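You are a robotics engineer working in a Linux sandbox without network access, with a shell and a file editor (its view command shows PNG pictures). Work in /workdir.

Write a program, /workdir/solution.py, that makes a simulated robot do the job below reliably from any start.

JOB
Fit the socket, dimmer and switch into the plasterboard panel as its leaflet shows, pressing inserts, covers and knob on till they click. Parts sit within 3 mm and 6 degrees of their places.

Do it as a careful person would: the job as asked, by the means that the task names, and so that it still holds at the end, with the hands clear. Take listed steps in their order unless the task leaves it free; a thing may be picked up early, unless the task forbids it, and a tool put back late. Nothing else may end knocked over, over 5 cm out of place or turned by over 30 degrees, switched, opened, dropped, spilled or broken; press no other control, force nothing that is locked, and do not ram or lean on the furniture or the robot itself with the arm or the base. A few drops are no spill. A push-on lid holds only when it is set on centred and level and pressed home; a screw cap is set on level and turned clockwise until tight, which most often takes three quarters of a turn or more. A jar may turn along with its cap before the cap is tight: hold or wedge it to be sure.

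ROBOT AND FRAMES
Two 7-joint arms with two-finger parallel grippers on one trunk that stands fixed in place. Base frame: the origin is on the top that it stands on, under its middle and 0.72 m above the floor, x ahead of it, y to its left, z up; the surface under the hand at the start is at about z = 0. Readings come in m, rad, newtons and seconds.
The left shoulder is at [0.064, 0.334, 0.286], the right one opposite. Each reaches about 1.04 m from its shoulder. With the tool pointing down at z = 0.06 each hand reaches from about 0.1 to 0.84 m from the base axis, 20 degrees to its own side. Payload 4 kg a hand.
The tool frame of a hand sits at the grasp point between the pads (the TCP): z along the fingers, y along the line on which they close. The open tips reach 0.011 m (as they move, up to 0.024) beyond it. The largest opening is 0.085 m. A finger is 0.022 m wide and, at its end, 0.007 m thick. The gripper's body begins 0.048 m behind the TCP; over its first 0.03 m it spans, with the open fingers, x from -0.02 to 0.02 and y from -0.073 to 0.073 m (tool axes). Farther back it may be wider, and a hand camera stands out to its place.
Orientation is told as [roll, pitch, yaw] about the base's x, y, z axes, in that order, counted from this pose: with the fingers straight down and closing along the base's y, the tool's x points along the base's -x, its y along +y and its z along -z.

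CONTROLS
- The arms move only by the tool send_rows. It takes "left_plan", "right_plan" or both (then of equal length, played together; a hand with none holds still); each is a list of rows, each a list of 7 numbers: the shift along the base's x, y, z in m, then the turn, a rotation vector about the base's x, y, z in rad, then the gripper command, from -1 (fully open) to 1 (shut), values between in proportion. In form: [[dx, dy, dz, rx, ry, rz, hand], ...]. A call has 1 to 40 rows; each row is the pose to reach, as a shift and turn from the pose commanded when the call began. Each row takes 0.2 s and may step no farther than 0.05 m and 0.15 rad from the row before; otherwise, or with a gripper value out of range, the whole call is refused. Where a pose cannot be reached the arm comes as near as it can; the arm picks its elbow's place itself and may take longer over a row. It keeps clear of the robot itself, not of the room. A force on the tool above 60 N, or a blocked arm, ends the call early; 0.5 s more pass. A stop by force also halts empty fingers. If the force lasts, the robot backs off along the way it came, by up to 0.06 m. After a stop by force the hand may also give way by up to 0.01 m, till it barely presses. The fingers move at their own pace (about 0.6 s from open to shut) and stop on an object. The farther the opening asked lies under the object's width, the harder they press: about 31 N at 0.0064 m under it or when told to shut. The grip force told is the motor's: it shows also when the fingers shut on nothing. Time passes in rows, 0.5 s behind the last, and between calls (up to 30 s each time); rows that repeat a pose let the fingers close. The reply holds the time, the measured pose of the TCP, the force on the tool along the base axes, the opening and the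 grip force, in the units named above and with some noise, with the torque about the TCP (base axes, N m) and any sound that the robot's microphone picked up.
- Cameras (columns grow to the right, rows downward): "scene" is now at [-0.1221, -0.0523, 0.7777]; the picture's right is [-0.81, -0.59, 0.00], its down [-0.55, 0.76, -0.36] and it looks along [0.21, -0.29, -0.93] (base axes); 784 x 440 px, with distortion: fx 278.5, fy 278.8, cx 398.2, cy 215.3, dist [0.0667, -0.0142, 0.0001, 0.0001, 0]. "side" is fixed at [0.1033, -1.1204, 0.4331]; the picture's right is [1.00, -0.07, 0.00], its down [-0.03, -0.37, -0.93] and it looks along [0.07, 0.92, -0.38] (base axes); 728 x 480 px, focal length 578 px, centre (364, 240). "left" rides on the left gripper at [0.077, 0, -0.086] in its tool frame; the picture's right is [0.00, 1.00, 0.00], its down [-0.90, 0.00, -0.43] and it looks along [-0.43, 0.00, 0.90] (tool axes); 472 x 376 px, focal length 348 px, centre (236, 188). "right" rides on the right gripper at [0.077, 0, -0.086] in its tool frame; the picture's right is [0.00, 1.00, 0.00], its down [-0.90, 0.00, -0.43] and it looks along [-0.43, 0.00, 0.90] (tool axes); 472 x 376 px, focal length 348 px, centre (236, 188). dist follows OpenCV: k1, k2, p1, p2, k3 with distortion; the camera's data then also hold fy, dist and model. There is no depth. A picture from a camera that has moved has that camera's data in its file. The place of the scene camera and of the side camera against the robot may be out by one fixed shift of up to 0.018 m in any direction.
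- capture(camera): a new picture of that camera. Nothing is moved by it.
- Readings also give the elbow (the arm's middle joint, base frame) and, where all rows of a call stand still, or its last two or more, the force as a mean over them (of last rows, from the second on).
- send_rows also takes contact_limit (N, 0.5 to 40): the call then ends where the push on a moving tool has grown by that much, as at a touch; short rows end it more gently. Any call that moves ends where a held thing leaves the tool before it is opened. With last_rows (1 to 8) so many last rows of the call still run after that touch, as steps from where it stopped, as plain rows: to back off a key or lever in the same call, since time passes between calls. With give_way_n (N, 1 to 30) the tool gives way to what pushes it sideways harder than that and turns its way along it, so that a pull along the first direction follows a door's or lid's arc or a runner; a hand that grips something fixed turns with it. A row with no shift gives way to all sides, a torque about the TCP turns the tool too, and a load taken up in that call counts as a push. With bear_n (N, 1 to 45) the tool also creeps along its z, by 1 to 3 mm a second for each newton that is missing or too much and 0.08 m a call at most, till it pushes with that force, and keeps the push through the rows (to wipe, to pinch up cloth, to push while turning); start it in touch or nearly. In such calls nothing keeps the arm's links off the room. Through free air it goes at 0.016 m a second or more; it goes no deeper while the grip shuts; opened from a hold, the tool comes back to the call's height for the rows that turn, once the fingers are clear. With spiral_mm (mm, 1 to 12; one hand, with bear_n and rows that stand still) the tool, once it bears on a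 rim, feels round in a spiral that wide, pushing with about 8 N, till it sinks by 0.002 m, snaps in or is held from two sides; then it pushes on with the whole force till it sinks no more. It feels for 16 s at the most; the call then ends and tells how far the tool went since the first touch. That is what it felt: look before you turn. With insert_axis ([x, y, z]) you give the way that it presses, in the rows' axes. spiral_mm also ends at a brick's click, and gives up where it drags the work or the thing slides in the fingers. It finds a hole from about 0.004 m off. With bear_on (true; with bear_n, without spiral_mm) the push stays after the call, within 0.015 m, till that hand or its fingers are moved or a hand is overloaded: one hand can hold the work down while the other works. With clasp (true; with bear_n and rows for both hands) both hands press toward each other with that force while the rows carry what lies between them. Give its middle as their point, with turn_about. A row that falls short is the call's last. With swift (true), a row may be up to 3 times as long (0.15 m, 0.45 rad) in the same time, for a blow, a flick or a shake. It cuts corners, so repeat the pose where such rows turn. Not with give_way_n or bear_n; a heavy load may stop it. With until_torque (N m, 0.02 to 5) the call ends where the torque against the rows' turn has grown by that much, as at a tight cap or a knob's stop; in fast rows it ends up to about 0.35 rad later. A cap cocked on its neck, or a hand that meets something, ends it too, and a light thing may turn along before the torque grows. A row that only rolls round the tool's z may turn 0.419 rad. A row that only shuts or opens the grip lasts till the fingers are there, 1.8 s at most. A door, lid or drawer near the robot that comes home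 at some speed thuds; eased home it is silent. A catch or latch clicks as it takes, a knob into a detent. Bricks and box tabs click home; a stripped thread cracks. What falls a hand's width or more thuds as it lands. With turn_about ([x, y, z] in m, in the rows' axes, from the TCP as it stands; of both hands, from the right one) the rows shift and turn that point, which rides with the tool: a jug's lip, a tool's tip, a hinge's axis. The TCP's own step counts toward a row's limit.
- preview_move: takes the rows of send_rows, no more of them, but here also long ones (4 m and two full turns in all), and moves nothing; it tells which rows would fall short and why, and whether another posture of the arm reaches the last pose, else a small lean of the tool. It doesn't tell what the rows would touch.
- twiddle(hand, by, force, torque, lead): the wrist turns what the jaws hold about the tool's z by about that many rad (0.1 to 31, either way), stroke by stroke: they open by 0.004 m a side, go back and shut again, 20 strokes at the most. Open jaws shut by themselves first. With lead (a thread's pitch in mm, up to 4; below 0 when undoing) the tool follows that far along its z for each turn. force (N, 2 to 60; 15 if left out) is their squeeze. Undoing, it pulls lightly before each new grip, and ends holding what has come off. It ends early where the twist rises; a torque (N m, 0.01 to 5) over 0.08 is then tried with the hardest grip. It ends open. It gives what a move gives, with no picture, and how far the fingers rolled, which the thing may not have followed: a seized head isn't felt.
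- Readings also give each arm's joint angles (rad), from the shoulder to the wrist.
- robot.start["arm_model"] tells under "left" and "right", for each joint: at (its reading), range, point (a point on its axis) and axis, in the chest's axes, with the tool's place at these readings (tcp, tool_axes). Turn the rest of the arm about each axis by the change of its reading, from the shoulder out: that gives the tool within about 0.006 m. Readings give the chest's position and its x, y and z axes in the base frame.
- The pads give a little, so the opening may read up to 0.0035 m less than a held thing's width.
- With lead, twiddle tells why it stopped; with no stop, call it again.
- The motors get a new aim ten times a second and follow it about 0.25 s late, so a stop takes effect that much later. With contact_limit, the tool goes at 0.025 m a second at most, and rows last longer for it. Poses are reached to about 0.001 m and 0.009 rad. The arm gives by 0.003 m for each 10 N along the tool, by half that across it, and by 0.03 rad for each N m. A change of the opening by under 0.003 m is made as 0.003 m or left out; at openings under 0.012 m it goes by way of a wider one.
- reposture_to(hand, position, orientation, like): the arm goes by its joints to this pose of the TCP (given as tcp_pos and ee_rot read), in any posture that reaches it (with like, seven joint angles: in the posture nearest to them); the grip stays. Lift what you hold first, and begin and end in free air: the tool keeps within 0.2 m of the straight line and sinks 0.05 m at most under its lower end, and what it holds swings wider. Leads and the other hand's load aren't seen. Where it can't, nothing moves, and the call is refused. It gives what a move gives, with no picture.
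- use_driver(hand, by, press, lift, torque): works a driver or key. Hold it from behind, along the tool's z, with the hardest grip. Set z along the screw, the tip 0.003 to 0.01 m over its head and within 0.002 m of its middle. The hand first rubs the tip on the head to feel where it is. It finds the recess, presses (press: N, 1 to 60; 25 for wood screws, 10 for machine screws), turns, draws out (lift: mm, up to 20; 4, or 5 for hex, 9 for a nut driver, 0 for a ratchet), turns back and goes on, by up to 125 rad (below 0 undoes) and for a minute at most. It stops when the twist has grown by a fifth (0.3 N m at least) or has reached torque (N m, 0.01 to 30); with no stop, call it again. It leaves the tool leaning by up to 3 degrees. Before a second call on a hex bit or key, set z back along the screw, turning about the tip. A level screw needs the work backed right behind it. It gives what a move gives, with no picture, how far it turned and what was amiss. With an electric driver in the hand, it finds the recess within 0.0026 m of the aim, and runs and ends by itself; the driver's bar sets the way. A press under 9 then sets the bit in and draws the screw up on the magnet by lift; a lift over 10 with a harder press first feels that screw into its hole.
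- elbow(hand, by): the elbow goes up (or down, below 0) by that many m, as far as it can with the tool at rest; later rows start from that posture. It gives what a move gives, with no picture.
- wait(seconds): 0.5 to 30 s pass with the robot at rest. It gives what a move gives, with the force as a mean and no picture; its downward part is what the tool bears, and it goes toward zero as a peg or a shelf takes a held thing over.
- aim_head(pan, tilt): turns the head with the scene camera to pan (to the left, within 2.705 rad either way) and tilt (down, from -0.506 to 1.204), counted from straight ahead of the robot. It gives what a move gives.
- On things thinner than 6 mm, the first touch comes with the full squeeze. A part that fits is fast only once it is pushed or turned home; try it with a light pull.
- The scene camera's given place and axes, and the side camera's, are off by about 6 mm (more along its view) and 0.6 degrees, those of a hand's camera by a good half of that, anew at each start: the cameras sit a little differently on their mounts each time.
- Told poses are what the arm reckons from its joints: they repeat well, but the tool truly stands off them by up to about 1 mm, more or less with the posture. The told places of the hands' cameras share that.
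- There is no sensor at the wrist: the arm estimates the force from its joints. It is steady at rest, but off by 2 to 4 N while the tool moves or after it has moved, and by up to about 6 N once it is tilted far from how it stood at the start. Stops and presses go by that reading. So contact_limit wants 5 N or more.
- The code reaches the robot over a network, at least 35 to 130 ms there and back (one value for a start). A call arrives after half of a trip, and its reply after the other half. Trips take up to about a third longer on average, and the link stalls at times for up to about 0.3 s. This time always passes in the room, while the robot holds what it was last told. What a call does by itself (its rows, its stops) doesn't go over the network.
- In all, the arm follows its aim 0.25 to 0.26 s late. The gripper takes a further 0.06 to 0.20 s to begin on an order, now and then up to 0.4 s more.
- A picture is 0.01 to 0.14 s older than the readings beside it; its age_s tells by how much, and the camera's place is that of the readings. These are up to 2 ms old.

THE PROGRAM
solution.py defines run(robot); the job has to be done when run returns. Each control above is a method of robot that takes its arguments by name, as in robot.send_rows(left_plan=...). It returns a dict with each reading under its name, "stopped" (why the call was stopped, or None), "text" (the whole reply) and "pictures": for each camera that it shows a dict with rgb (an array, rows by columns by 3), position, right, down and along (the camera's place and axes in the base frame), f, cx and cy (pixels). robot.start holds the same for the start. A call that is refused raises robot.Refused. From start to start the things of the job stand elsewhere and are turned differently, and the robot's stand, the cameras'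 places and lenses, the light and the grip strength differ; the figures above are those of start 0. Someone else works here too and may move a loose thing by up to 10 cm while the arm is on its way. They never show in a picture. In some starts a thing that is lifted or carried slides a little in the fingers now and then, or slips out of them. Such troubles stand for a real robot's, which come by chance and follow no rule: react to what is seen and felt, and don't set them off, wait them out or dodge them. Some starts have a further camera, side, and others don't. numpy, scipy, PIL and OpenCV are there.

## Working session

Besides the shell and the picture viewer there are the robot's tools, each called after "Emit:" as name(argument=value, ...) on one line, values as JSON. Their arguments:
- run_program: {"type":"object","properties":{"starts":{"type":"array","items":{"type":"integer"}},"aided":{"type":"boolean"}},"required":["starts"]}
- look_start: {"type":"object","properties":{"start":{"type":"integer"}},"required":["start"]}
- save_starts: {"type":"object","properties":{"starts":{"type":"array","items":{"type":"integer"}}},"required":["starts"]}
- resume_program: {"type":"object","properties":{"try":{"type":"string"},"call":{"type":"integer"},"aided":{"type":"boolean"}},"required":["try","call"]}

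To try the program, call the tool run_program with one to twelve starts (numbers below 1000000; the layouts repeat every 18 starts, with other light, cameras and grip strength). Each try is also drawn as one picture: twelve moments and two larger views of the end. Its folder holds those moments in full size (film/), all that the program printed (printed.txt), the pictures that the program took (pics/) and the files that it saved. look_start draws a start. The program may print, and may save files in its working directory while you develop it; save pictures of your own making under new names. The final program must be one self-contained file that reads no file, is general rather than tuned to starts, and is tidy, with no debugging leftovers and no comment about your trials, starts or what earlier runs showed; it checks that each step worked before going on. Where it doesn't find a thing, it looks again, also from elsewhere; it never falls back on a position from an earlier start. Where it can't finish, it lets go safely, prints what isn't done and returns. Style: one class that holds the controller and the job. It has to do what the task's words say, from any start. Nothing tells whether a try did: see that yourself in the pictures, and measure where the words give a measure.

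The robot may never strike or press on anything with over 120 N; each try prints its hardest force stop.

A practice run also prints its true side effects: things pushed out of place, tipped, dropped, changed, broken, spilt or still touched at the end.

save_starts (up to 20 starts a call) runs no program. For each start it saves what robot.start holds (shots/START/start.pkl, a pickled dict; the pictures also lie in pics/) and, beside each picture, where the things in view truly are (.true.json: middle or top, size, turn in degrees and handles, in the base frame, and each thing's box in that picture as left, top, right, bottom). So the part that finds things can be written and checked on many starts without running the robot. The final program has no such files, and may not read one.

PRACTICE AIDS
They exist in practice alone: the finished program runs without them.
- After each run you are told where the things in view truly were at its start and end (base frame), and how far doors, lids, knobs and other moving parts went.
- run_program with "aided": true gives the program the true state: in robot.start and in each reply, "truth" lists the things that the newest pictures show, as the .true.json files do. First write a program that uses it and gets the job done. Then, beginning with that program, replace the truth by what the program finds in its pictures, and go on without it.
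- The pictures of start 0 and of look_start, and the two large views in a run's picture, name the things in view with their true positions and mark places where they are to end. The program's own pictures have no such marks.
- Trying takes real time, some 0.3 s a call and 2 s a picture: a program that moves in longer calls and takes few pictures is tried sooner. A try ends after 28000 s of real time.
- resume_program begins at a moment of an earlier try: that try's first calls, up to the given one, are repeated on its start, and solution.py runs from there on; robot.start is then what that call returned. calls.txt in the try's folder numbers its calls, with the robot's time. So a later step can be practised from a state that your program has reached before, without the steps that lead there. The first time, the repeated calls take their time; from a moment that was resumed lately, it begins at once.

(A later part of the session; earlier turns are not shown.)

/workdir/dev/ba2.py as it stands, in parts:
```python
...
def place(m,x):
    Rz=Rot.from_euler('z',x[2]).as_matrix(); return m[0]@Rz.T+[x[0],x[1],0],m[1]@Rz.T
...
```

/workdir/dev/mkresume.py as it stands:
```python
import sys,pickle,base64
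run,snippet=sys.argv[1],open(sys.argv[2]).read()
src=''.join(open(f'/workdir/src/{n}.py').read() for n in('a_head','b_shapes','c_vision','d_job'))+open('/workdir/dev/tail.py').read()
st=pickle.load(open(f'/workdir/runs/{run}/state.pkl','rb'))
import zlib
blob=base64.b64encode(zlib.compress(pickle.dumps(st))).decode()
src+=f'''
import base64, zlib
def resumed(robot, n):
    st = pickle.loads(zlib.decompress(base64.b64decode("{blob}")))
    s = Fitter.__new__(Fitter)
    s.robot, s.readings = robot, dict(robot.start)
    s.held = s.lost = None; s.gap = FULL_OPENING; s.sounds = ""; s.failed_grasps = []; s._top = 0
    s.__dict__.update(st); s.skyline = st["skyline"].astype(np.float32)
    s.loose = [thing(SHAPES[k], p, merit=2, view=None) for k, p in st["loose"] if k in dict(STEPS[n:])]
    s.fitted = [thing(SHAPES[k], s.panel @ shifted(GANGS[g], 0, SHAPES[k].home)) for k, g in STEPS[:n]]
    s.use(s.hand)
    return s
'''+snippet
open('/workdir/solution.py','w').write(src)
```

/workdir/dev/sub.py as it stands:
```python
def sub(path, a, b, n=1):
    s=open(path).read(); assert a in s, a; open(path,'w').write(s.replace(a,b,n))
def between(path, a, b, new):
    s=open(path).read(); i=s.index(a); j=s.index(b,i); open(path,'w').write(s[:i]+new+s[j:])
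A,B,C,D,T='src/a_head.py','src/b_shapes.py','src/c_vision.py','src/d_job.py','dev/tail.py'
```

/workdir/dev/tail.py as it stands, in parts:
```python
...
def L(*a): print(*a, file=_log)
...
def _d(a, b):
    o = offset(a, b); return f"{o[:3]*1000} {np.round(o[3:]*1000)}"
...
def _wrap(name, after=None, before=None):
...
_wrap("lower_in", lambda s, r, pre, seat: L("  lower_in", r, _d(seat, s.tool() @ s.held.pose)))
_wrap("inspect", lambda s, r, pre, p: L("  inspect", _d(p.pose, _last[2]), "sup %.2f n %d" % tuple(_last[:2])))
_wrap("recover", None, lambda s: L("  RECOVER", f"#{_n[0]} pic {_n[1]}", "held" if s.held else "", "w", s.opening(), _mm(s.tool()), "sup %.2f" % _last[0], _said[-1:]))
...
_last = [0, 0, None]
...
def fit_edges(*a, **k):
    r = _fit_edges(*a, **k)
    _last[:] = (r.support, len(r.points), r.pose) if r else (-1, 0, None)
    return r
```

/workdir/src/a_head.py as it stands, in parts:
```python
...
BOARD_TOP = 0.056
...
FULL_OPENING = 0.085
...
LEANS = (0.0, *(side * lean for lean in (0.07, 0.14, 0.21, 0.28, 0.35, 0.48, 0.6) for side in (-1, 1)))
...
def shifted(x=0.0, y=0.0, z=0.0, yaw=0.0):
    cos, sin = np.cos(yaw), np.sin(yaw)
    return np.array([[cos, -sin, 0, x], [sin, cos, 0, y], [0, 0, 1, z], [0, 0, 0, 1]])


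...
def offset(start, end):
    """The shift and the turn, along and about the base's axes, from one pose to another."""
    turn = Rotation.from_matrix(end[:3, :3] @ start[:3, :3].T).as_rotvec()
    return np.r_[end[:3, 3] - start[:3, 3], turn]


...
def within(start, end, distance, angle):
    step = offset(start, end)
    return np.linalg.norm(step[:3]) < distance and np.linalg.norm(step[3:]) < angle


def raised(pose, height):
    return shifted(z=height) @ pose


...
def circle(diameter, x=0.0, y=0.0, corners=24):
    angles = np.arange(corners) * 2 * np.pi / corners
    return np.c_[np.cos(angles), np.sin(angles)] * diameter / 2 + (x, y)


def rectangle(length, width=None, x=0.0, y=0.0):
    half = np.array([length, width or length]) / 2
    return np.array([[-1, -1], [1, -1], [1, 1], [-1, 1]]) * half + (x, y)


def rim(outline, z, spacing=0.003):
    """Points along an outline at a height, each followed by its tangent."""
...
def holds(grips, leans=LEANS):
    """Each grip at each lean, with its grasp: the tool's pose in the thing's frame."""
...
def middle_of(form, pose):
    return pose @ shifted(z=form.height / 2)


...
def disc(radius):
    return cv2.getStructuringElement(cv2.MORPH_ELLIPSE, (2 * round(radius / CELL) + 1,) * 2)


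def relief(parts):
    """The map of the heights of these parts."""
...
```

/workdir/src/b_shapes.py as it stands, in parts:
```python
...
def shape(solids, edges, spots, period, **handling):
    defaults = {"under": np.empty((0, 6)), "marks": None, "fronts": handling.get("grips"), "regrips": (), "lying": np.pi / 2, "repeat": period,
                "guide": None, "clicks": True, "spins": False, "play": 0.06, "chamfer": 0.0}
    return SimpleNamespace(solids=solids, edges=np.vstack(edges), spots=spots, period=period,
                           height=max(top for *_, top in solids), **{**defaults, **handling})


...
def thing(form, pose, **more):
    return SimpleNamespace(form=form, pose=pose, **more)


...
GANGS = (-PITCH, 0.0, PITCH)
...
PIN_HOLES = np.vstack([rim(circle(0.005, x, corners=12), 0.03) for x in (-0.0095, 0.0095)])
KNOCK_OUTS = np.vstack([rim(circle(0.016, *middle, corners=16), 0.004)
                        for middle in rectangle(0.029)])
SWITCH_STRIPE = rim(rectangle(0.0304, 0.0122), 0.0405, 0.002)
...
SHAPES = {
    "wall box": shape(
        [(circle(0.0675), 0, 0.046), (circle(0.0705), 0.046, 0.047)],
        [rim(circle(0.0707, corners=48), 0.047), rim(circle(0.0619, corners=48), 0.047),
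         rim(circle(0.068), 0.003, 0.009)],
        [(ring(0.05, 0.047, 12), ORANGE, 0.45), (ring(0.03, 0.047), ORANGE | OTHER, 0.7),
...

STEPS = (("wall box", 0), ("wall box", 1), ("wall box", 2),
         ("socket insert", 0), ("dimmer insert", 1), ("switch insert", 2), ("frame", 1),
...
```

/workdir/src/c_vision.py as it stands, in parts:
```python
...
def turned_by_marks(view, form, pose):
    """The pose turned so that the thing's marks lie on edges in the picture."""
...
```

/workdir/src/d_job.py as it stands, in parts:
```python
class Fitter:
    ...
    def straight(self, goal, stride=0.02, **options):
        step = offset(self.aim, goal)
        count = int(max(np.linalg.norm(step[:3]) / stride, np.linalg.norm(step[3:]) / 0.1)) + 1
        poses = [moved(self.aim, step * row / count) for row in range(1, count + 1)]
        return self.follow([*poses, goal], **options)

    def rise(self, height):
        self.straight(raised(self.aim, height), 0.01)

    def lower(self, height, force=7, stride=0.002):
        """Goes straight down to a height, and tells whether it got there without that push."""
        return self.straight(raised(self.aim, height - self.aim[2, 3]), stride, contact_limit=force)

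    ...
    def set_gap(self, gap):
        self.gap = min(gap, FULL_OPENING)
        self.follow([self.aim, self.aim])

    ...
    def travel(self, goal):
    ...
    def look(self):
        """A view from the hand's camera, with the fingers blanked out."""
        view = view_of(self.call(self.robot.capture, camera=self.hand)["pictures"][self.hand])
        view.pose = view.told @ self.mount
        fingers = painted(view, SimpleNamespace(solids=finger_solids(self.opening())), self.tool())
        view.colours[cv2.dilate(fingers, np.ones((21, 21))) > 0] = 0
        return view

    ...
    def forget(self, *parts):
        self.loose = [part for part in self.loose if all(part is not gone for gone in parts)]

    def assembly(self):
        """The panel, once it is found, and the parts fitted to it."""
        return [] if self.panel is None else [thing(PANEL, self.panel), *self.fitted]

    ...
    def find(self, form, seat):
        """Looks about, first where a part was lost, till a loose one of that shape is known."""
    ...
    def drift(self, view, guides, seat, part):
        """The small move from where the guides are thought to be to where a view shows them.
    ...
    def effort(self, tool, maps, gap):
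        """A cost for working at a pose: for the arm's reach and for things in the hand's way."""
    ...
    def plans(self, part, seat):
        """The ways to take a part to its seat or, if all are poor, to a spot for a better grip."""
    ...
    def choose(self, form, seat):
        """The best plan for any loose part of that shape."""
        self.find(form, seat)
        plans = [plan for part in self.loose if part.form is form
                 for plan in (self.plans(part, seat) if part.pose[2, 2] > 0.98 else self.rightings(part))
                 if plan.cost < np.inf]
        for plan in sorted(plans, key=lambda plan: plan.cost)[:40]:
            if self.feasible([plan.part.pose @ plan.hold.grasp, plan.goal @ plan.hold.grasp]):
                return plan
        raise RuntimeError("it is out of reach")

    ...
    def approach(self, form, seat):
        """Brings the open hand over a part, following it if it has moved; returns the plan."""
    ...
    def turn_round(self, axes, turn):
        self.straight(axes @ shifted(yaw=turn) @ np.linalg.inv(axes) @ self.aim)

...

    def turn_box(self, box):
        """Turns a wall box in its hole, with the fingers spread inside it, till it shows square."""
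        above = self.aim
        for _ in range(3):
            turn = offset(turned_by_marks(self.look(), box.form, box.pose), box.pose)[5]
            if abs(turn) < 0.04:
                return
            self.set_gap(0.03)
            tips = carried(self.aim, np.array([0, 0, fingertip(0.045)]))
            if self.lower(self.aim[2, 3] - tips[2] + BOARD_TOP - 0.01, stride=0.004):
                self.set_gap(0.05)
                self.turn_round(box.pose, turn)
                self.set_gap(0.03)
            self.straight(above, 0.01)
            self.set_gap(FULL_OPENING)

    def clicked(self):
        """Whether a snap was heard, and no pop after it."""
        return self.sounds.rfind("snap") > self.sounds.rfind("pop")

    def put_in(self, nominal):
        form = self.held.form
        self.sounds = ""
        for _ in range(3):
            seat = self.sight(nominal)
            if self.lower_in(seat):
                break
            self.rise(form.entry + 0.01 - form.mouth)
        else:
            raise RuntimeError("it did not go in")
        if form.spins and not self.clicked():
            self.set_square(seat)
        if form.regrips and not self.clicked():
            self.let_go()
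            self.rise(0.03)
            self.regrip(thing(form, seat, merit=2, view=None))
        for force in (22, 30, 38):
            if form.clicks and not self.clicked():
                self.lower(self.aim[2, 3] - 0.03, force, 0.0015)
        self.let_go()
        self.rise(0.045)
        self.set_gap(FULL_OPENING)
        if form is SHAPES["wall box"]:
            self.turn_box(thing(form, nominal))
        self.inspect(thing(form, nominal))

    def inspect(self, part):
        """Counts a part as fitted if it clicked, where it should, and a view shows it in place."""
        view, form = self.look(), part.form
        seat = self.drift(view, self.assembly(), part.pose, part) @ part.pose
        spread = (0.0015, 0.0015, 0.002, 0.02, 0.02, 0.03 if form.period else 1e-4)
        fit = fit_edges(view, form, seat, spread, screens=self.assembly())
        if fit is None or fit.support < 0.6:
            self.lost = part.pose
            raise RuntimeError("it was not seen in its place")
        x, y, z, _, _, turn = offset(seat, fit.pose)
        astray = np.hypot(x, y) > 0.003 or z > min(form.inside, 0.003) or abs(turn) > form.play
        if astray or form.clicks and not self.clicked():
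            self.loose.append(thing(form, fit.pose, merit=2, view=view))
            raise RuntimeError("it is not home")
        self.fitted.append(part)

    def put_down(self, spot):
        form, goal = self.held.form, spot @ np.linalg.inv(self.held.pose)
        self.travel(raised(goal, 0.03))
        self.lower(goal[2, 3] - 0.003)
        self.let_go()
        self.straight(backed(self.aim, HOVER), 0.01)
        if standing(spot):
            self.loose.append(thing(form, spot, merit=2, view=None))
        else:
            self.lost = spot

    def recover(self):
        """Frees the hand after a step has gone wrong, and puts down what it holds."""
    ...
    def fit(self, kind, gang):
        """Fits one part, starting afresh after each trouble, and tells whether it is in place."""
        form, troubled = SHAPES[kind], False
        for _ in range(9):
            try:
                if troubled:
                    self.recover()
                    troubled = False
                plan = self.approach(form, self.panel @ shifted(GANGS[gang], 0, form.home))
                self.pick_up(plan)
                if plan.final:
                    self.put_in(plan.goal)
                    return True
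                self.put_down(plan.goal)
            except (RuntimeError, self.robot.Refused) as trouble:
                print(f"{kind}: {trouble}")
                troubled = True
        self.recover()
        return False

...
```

```bash
cd /workdir && cat > /tmp/e.py <<'E'
exec(open('dev/sub.py').read())
sub(B,"""KNOCK_OUTS = np.vstack([rim(circle(0.016, *middle, corners=16), 0.004)
                        for middle in rectangle(0.029)])""","""KNOCK_OUTS = np.vstack([rim(circle(0.015, *middle, corners=16), 0.003)
                        for middle in rectangle(0.026)])""")
sub(B,"""STEPS = ((""","""WALL_BOX = SHAPES["wall box"]
STEPS = ((""")
s=open(D).read()
a=s.index("    def turn_box("); b=s.index("    def clicked(")
s=s[:a]+'''    def twist_box(self, pose, turn):
        """Presses the fingertips on the rim of a wall box in its hole, and turns it by them."""
        above = self.aim
        self.set_gap(0.055)
        self.lower(BOARD_TOP)
        self.rise(-0.002)
        self.turn_round(pose, turn)
        self.rise(0.01)
        self.straight(above, 0.01)
        self.set_gap(FULL_OPENING)

'''+s[b:]
a=s.index("    def inspect("); b=s.index("    def put_down(")
s=s[:a]+'''    def examine(self, part):
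        """The part as a view shows it, and how far it is off its place, which is its given pose."""
        view, form = self.look(), part.form
        seat = self.drift(view, self.assembly(), part.pose, part) @ part.pose
        spread = (0.0015, 0.0015, 0.002, 0.02, 0.02, 0.03 if form.period else 1e-4)
        fit = fit_edges(view, form, seat, spread, screens=self.assembly())
        if fit is None or fit.support < 0.6:
            self.lost = part.pose
            raise RuntimeError("it was not seen in its place")
        pose = turned_by_marks(view, form, fit.pose) if form is WALL_BOX else fit.pose
        return thing(form, pose, merit=2, view=view), offset(seat, pose)

    def inspect(self, part):
        """Counts a part as fitted if it clicked, where it should, and a view shows it in place."""
        form = part.form
        for twists in range(4):
            seen, (x, y, z, _, _, turn) = self.examine(part)
            home = np.hypot(x, y) < 0.003 and z < min(form.inside, 0.003) and abs(turn) < form.play
            if home or form is not WALL_BOX or twists == 3:
                break
            self.twist_box(seen.pose, -turn)
        if not home or form.clicks and not self.clicked():
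            self.loose.append(seen)
            raise RuntimeError("it is not home")
        self.fitted.append(part)

    def adopt_box(self, seat):
        """Sees to a wall box that has fallen into this hole by itself; tells if there is one."""
        sunk = [part for part in self.loose if part.form is WALL_BOX and within(part.pose, seat, 0.012, 4)]
        if sunk:
            maps = self.maps(sunk[0])
            tools = [raised(seat @ hold.grasp, 0.012) for hold in holds(WALL_BOX.grips, LEANS[:7])]
            self.gap = FULL_OPENING
            self.travel(raised(min(tools, key=lambda tool: self.effort(tool, maps, 0.06)), 0.045))
            self.forget(*sunk)
            self.inspect(thing(WALL_BOX, seat))
        return bool(sunk)

'''+s[b:]
open(D,'w').write(s)
sub(D,"""        if form is SHAPES["wall box"]:
            self.turn_box(thing(form, nominal))
""","")
sub(D,"""        form, troubled = SHAPES[kind], False
""","""        form, troubled = SHAPES[kind], False
        seat = self.panel @ shifted(GANGS[gang], 0, form.home)
""")
sub(D,"""                plan = self.approach(form, self.panel @ shifted(GANGS[gang], 0, form.home))
""","""                self.find(form, seat)
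                if self.adopt_box(seat):
                    return True
                plan = self.approach(form, seat)
""")
sub(D,'''        """The best plan for any loose part of that shape."""''','''        """The best plan for any loose part of that shape; one that lies on the panel comes first."""''')
sub(D,"""        for plan in sorted(plans, key=lambda plan: plan.cost)[:40]:
""","""        plans.sort(key=lambda plan: plan.cost - 10 * (middle_of(form, plan.part.pose)[2, 3] > 0.04))
        for plan in plans[:40]:
""")
sub(T,'''L("  inspect", _d(p.pose, _last[2]), "sup %.2f n %d" % tuple(_last[:2])))''','''L("  inspect", r[1][:3] * 1000, np.round(r[1][3:] * 1000), "sup %.2f n %d" % tuple(_last[:2])))''')
sub(T,'_wrap("inspect",','_wrap("examine",')
E
python /tmp/e.py; cat > /tmp/sn.py <<'E'
def run(robot):
    s = resumed(robot, 0)
    s.loose = s.loose[1:]
    s.skyline[cv2.dilate(relief([thing(WALL_BOX, shifted(0.4276, -0.0777))]), disc(0.012)) > 0] = 0
    s.gap = 0.0; s.lost = s.aim
    s.recover()
    for step in STEPS[:3]: s.fit(*step)
E
python dev/mkresume.py 031_start39 /tmp/sn.py
```

```text
(no output)
```

Emit:
resume_program(try="031_start39", call=54)

```text
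start 39: the program ran to its end; ended at 368 s after 147 calls; force stops 0; side effects: none; picture: runs/034_start39/film.png
truly, at the start (base frame, m): wall box middle [0.142, -0.029, 0.024], turned -87.0 degrees; wall box middle [0.25, -0.056, 0.024], turned -80.0 degrees; wall box middle [0.429, -0.077, 0.024], turned -74.0 degrees; triple frame middle [0.416, -0.281, 0.006], turned -96.0 degrees; socket insert middle [0.433, -0.464, 0.02], turned -91.0 degrees; dimmer insert middle [0.217, -0.481, 0.028], turned -65.0 degrees; switch insert middle [0.331, -0.526, 0.02], turned -79.0 degrees; socket cover middle [0.197, 0.076, 0.007], turned -96.0 degrees; dimmer cover middle [0.138, -0.598, 0.007], turned -91.0 degrees; switch rocker middle [0.314, 0.064, 0.007], turned -118.0 degrees; dimmer knob middle [0.416, -0.568, 0.008], turned -115.0 degrees; panel leaflet middle [0.624, -0.385, 0.133], turned -93.0 degrees; worn stator middle [0.34, 0.155, 0.05], turned -90.0 degrees; wing nut middle [0.43, 0.17, 0.012], turned -120.0 degrees; new stator middle [0.24, 0.16, 0.05], turned -90.0 degrees
truly, at the end (base frame, m): wall box middle [0.26, -0.279, 0.034], turned -90.0 degrees; wall box middle [0.26, -0.208, 0.034], turned -90.0 degrees; wall box middle [0.261, -0.351, 0.034], turned 0.0 degrees; triple frame middle [0.413, -0.28, 0.006], turned -96.0 degrees; socket insert middle [0.434, -0.464, 0.02], turned -91.0 degrees; dimmer insert middle [0.217, -0.481, 0.028], turned -65.0 degrees; switch insert middle [0.329, -0.527, 0.02], turned -79.0 degrees; socket cover middle [0.197, 0.076, 0.007], turned -96.0 degrees; dimmer cover middle [0.138, -0.598, 0.007], turned -91.0 degrees; switch rocker middle [0.314, 0.064, 0.007], turned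 -118.0 degrees; dimmer knob middle [0.416, -0.568, 0.008], turned -115.0 degrees; scrap tray middle [0.275, 0.545, 0.018], turned -90.0 degrees; outlet flange middle [0.405, 0.375, 0.027], turned -87.0 degrees; panel leaflet middle [0.624, -0.385, 0.133], turned -93.0 degrees; pump leaflet middle [0.649, 0.335, 0.133], turned -90.0 degrees; wing nut middle [0.43, 0.245, 0.012], turned -70.0 degrees
```

```bash
cd /workdir && grep -v "travel" runs/034_start39/log.txt | cut -c1-170
```

```text
  RECOVER #0 pic 0  w 0.0475 [ 261.8 -208.5   78.7] -157.6 sup 0.00 []
   SHORT [1.1 0.7 4.9] [  1. -10.   0.] [0.26, 0.53, 0.1, -0.14, -0.07, 0.0] [0.339, 0.382, -0.229, 2.424, 0.169, 0.422, -0.321] F [0.8, 0.4, 0.8]  | right joints allow a
== start ('wall box', 0)
  SEARCH wall box [ 261.8 -208.5    0. ] #4-21 [('[248.6 -56.8  -0.1] 10.5', 'tilt 0.00')] merits [(-787, 1.9), (-907, 1.8), (-911, 1.9), (-912, 0.1), (-1031, 1.7)]
  plan wall box [248.6 -56.8  -0.1] 10.5 cost 0.11 turn -158 lean -0.07 final
  plan wall box [248.9 -57.2  -0.1] 10.5 cost -0.19 turn -158 lean -0.07 final
  measure True [ 0.2  0.1 -0. ] [ 0.  0. -0.] sup 1.00
  measure True [-0.2 -0.2  0.2] [ 0.  0. -0.] sup 0.98
  held  [-0.8 -0.1 -0.2] [ 1. -2. -0.] sup 0.99 top 0.13
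  drift 1 [ 0.4 -0.2 -0.1] [ 0.  0. -0.] sup 0.94 n 133
   #44 t=189 {'contact_limit': 7} z=73.9 tip=56.3 F [0.8, 0.1, 1.6] w 0.0672 the force on the tool changed by as much 
  lower_in True [ 0.1 -0.2 10.8] [ 2. -5. -6.]
  drift 1 [-0.4 -0.1  0.1] [-0.  0.  2.] sup 0.90 n 197
  inspect [ 0.1  0.5 -0.2] [-2.  4. -0.] sup 1.00 n 144
== ('wall box', 0) True t=193 #48
== start ('wall box', 1)
  plan wall box [141.2 -30.3  -0. ] 3.0 cost 0.23 turn -158 lean -0.14 final
  plan wall box [140.8 -30.2  -0.1] 3.0 cost 0.03 turn -158 lean -0.21 final
  measure True [-0.1 -0.1  0.1] [ 0.  0. -0.] sup 0.97
  measure True [-0.1  0.   0.1] [ 1.  0. -0.] sup 1.00
  held  [-1.  -0.1  0.2] [ 1. -2.  0.] sup 1.00 top 0.13
  drift 2 [-0.   0.5  0.2] [-0.  0.  1.] sup 0.92 n 255
   #69 t=222 {'contact_limit': 7} z=76.2 tip=57.4 F [0.5, 1.2, 3.9] w 0.0672 the force on the tool changed by as much 
  lower_in True [ 0.  -0.4 12.1] [-0.  2. -1.]
  drift 2 [0.2 0.5 0.3] [-1.  0.  2.] sup 0.92 n 323
  inspect [ 0.3 -0.2 -0.4] [ 3.  1. -0.] sup 1.00 n 144
== ('wall box', 1) True t=226 #73
== start ('wall box', 2)
  SEARCH wall box [ 258.9 -280.3    0. ] #73-76 [] merits []
  UNWIND [-1.7  0.3 -1.4  1.7  0.3  1.4 -0.4]
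  SEARCH wall box [ 478.9 -280.3    0. ] #76-93 [('[ 500.7 -233.7   -0.7] 22.0', 'tilt 0.00')] merits [(565, 0.0), (565, 0.0), (560, 0.0), (560, 0.0), (557, 0.0)]
  plan wall box [ 500.7 -233.7   -0.7] 22.0 cost 2.46 turn -45 lean -0.35 ('RELAY', '[459.6 -57.4   0. ] 22.0')
  plan wall box [ 501.  -234.    -0.4] -45.0 cost 2.20 turn 22 lean -0.35 ('RELAY', '[ 419.5 -102.     0. ] -45.0')
  measure True [ 0.7 -0.4 -0. ] [-0.  1.  0.] sup 0.97
  measure True [ 0.   0.2 -0.1] [-0.  1.  0.] sup 0.97
  plan wall box [ 419.5 -102.     0. ] -45.0 cost 0.28 turn 180 lean -0.14 final
  plan wall box [ 418.  -101.4   -0.2] -45.0 cost -0.02 turn 180 lean -0.14 final
  measure True [-0.   0.4  0. ] [ 0.  0. -0.] sup 0.94
  measure True [-0.2 -0.1  0. ] [ 0.  0. -0.] sup 0.93
  held  [ 0.3 -0.4  0.7] [ 1.  8. -0.] sup 1.00 top 0.13
  drift 3 [0.2 0.5 0.2] [-0. -0. -2.] sup 0.82 n 208
   #135 t=352 {'contact_limit': 7} z=75.0 tip=56.6 F [0.9, -0.9, 2.5] w 0.0665 the force on the tool changed by as much 
  lower_in True [-0.3  0.5 11.9] [3. 3. 2.]
  drift 3 [0.2 0.9 0.2] [-0.  0. -2.] sup 0.74 n 215
  inspect [ 0.1 -0.9 -0.2] [  2.  -1. 183.] sup 1.00 n 144
   #141 t=363 {'contact_limit': 7} z=78.4 tip=57.2 F [0.3, 0.8, 2.3] w 0.0552 the force on the tool changed by as much 
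  TURN -10.5 w 0.0557 [-0.5, 0.1, 7.2] 0.4
  drift 3 [0.2 0.8 0.2] [-0.  0. -3.] sup 0.87 n 251
  inspect [ 0.3 -0.9 -0.4] [ 2.  2. -0.] sup 1.00 n 144
== ('wall box', 2) True t=368 #147
```

```bash
cd /workdir && cat > /tmp/sn.py <<'E'
def run(robot):
    s = resumed(robot, 0)
    gone = min(s.loose, key=lambda p: np.linalg.norm(p.pose[:2, 3] - (0.318, -0.076))); s.forget(gone)
    s.skyline[cv2.dilate(relief([gone]), disc(0.012)) > 0] = 0
    s.gap = 0.0
    s.turn_round(s.panel @ shifted(GANGS[0]), 0.4)
    s.set_gap(0.08); s.lost = s.aim
    s.recover()
    for step in STEPS[:2]: s.fit(*step)
E
grep "plan" runs/031_start38/log.txt | head -2; python dev/mkresume.py 031_start38 /tmp/sn.py
```

```text
  plan wall box [457.6 -44.8  -0. ] 7.5 cost 0.11 turn -158 lean -0.07 final
  plan wall box [457.5 -45.1  -0.1] 10.5 cost -0.19 turn -158 lean -0.07 final
```

Emit:
resume_program(try="031_start38", call=52)

```text
start 38: the program ran to its end; ended at 1464 s after 563 calls; force stops 0; side effects: none; picture: runs/035_start38/film.png
truly, at the start (base frame, m): wall box middle [0.148, -0.066, 0.024], turned -122.0 degrees; wall box middle [0.318, -0.076, 0.024], turned -90.0 degrees; wall box middle [0.458, -0.045, 0.024], turned -82.0 degrees; triple frame middle [0.424, -0.291, 0.006], turned -94.0 degrees; socket insert middle [0.378, -0.472, 0.02], turned -118.0 degrees; dimmer insert middle [0.181, -0.51, 0.028], turned -94.0 degrees; switch insert middle [0.276, -0.482, 0.02], turned -94.0 degrees; socket cover middle [0.153, 0.079, 0.007], turned -100.0 degrees; dimmer cover middle [0.149, -0.601, 0.007], turned -91.0 degrees; switch rocker middle [0.348, 0.022, 0.007], turned -99.0 degrees; dimmer knob middle [0.34, -0.607, 0.008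], turned -58.0 degrees; wing nut middle [0.43, 0.17, 0.012], turned -120.0 degrees; worn stator middle [0.34, 0.155, 0.05], turned -90.0 degrees; panel leaflet middle [0.606, -0.352, 0.133], turned -93.0 degrees; wing nut middle [0.43, 0.245, 0.012], turned -70.0 degrees; new stator middle [0.24, 0.16, 0.05], turned -90.0 degrees
truly, at the end (base frame, m): wall box middle [0.26, -0.28, 0.034], turned -91.0 degrees; wall box middle [0.31, -0.075, 0.024], turned -89.0 degrees; wall box middle [0.26, -0.208, 0.034], turned -11.0 degrees; triple frame middle [0.424, -0.291, 0.006], turned -94.0 degrees; socket insert middle [0.378, -0.472, 0.02], turned -118.0 degrees; dimmer insert middle [0.181, -0.51, 0.028], turned -94.0 degrees; switch insert middle [0.276, -0.482, 0.02], turned -94.0 degrees; socket cover middle [0.153, 0.079, 0.007], turned -100.0 degrees; dimmer cover middle [0.149, -0.601, 0.007], turned -91.0 degrees; switch rocker middle [0.348, 0.022, 0.007], turned -99.0 degrees; dimmer knob middle [0.34, -0.607, 0.008], turned -58.0 degrees; scrap tray middle [0.275, 0.545, 0.018], turned -90.0 degrees; panel leaflet middle [0.606, -0.352, 0.133], turned -93.0 degrees; outlet flange middle [0.405, 0.375, 0.027], turned -87.0 degrees; pump leaflet middle [0.649, 0.335, 0.133], turned -90.0 degrees; wing nut middle [0.43, 0.245, 0.012], turned -70.0 degrees
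wall box: it did not go in
wall box: it did not go in
wall box: it did not go in
wall box: it did not go in
wall box: it did not go in
wall box: it did not go in
wall box: it did not go in
wall box: it did not go in
wall box: it did not go in
wall box: it was not between the fingers
```

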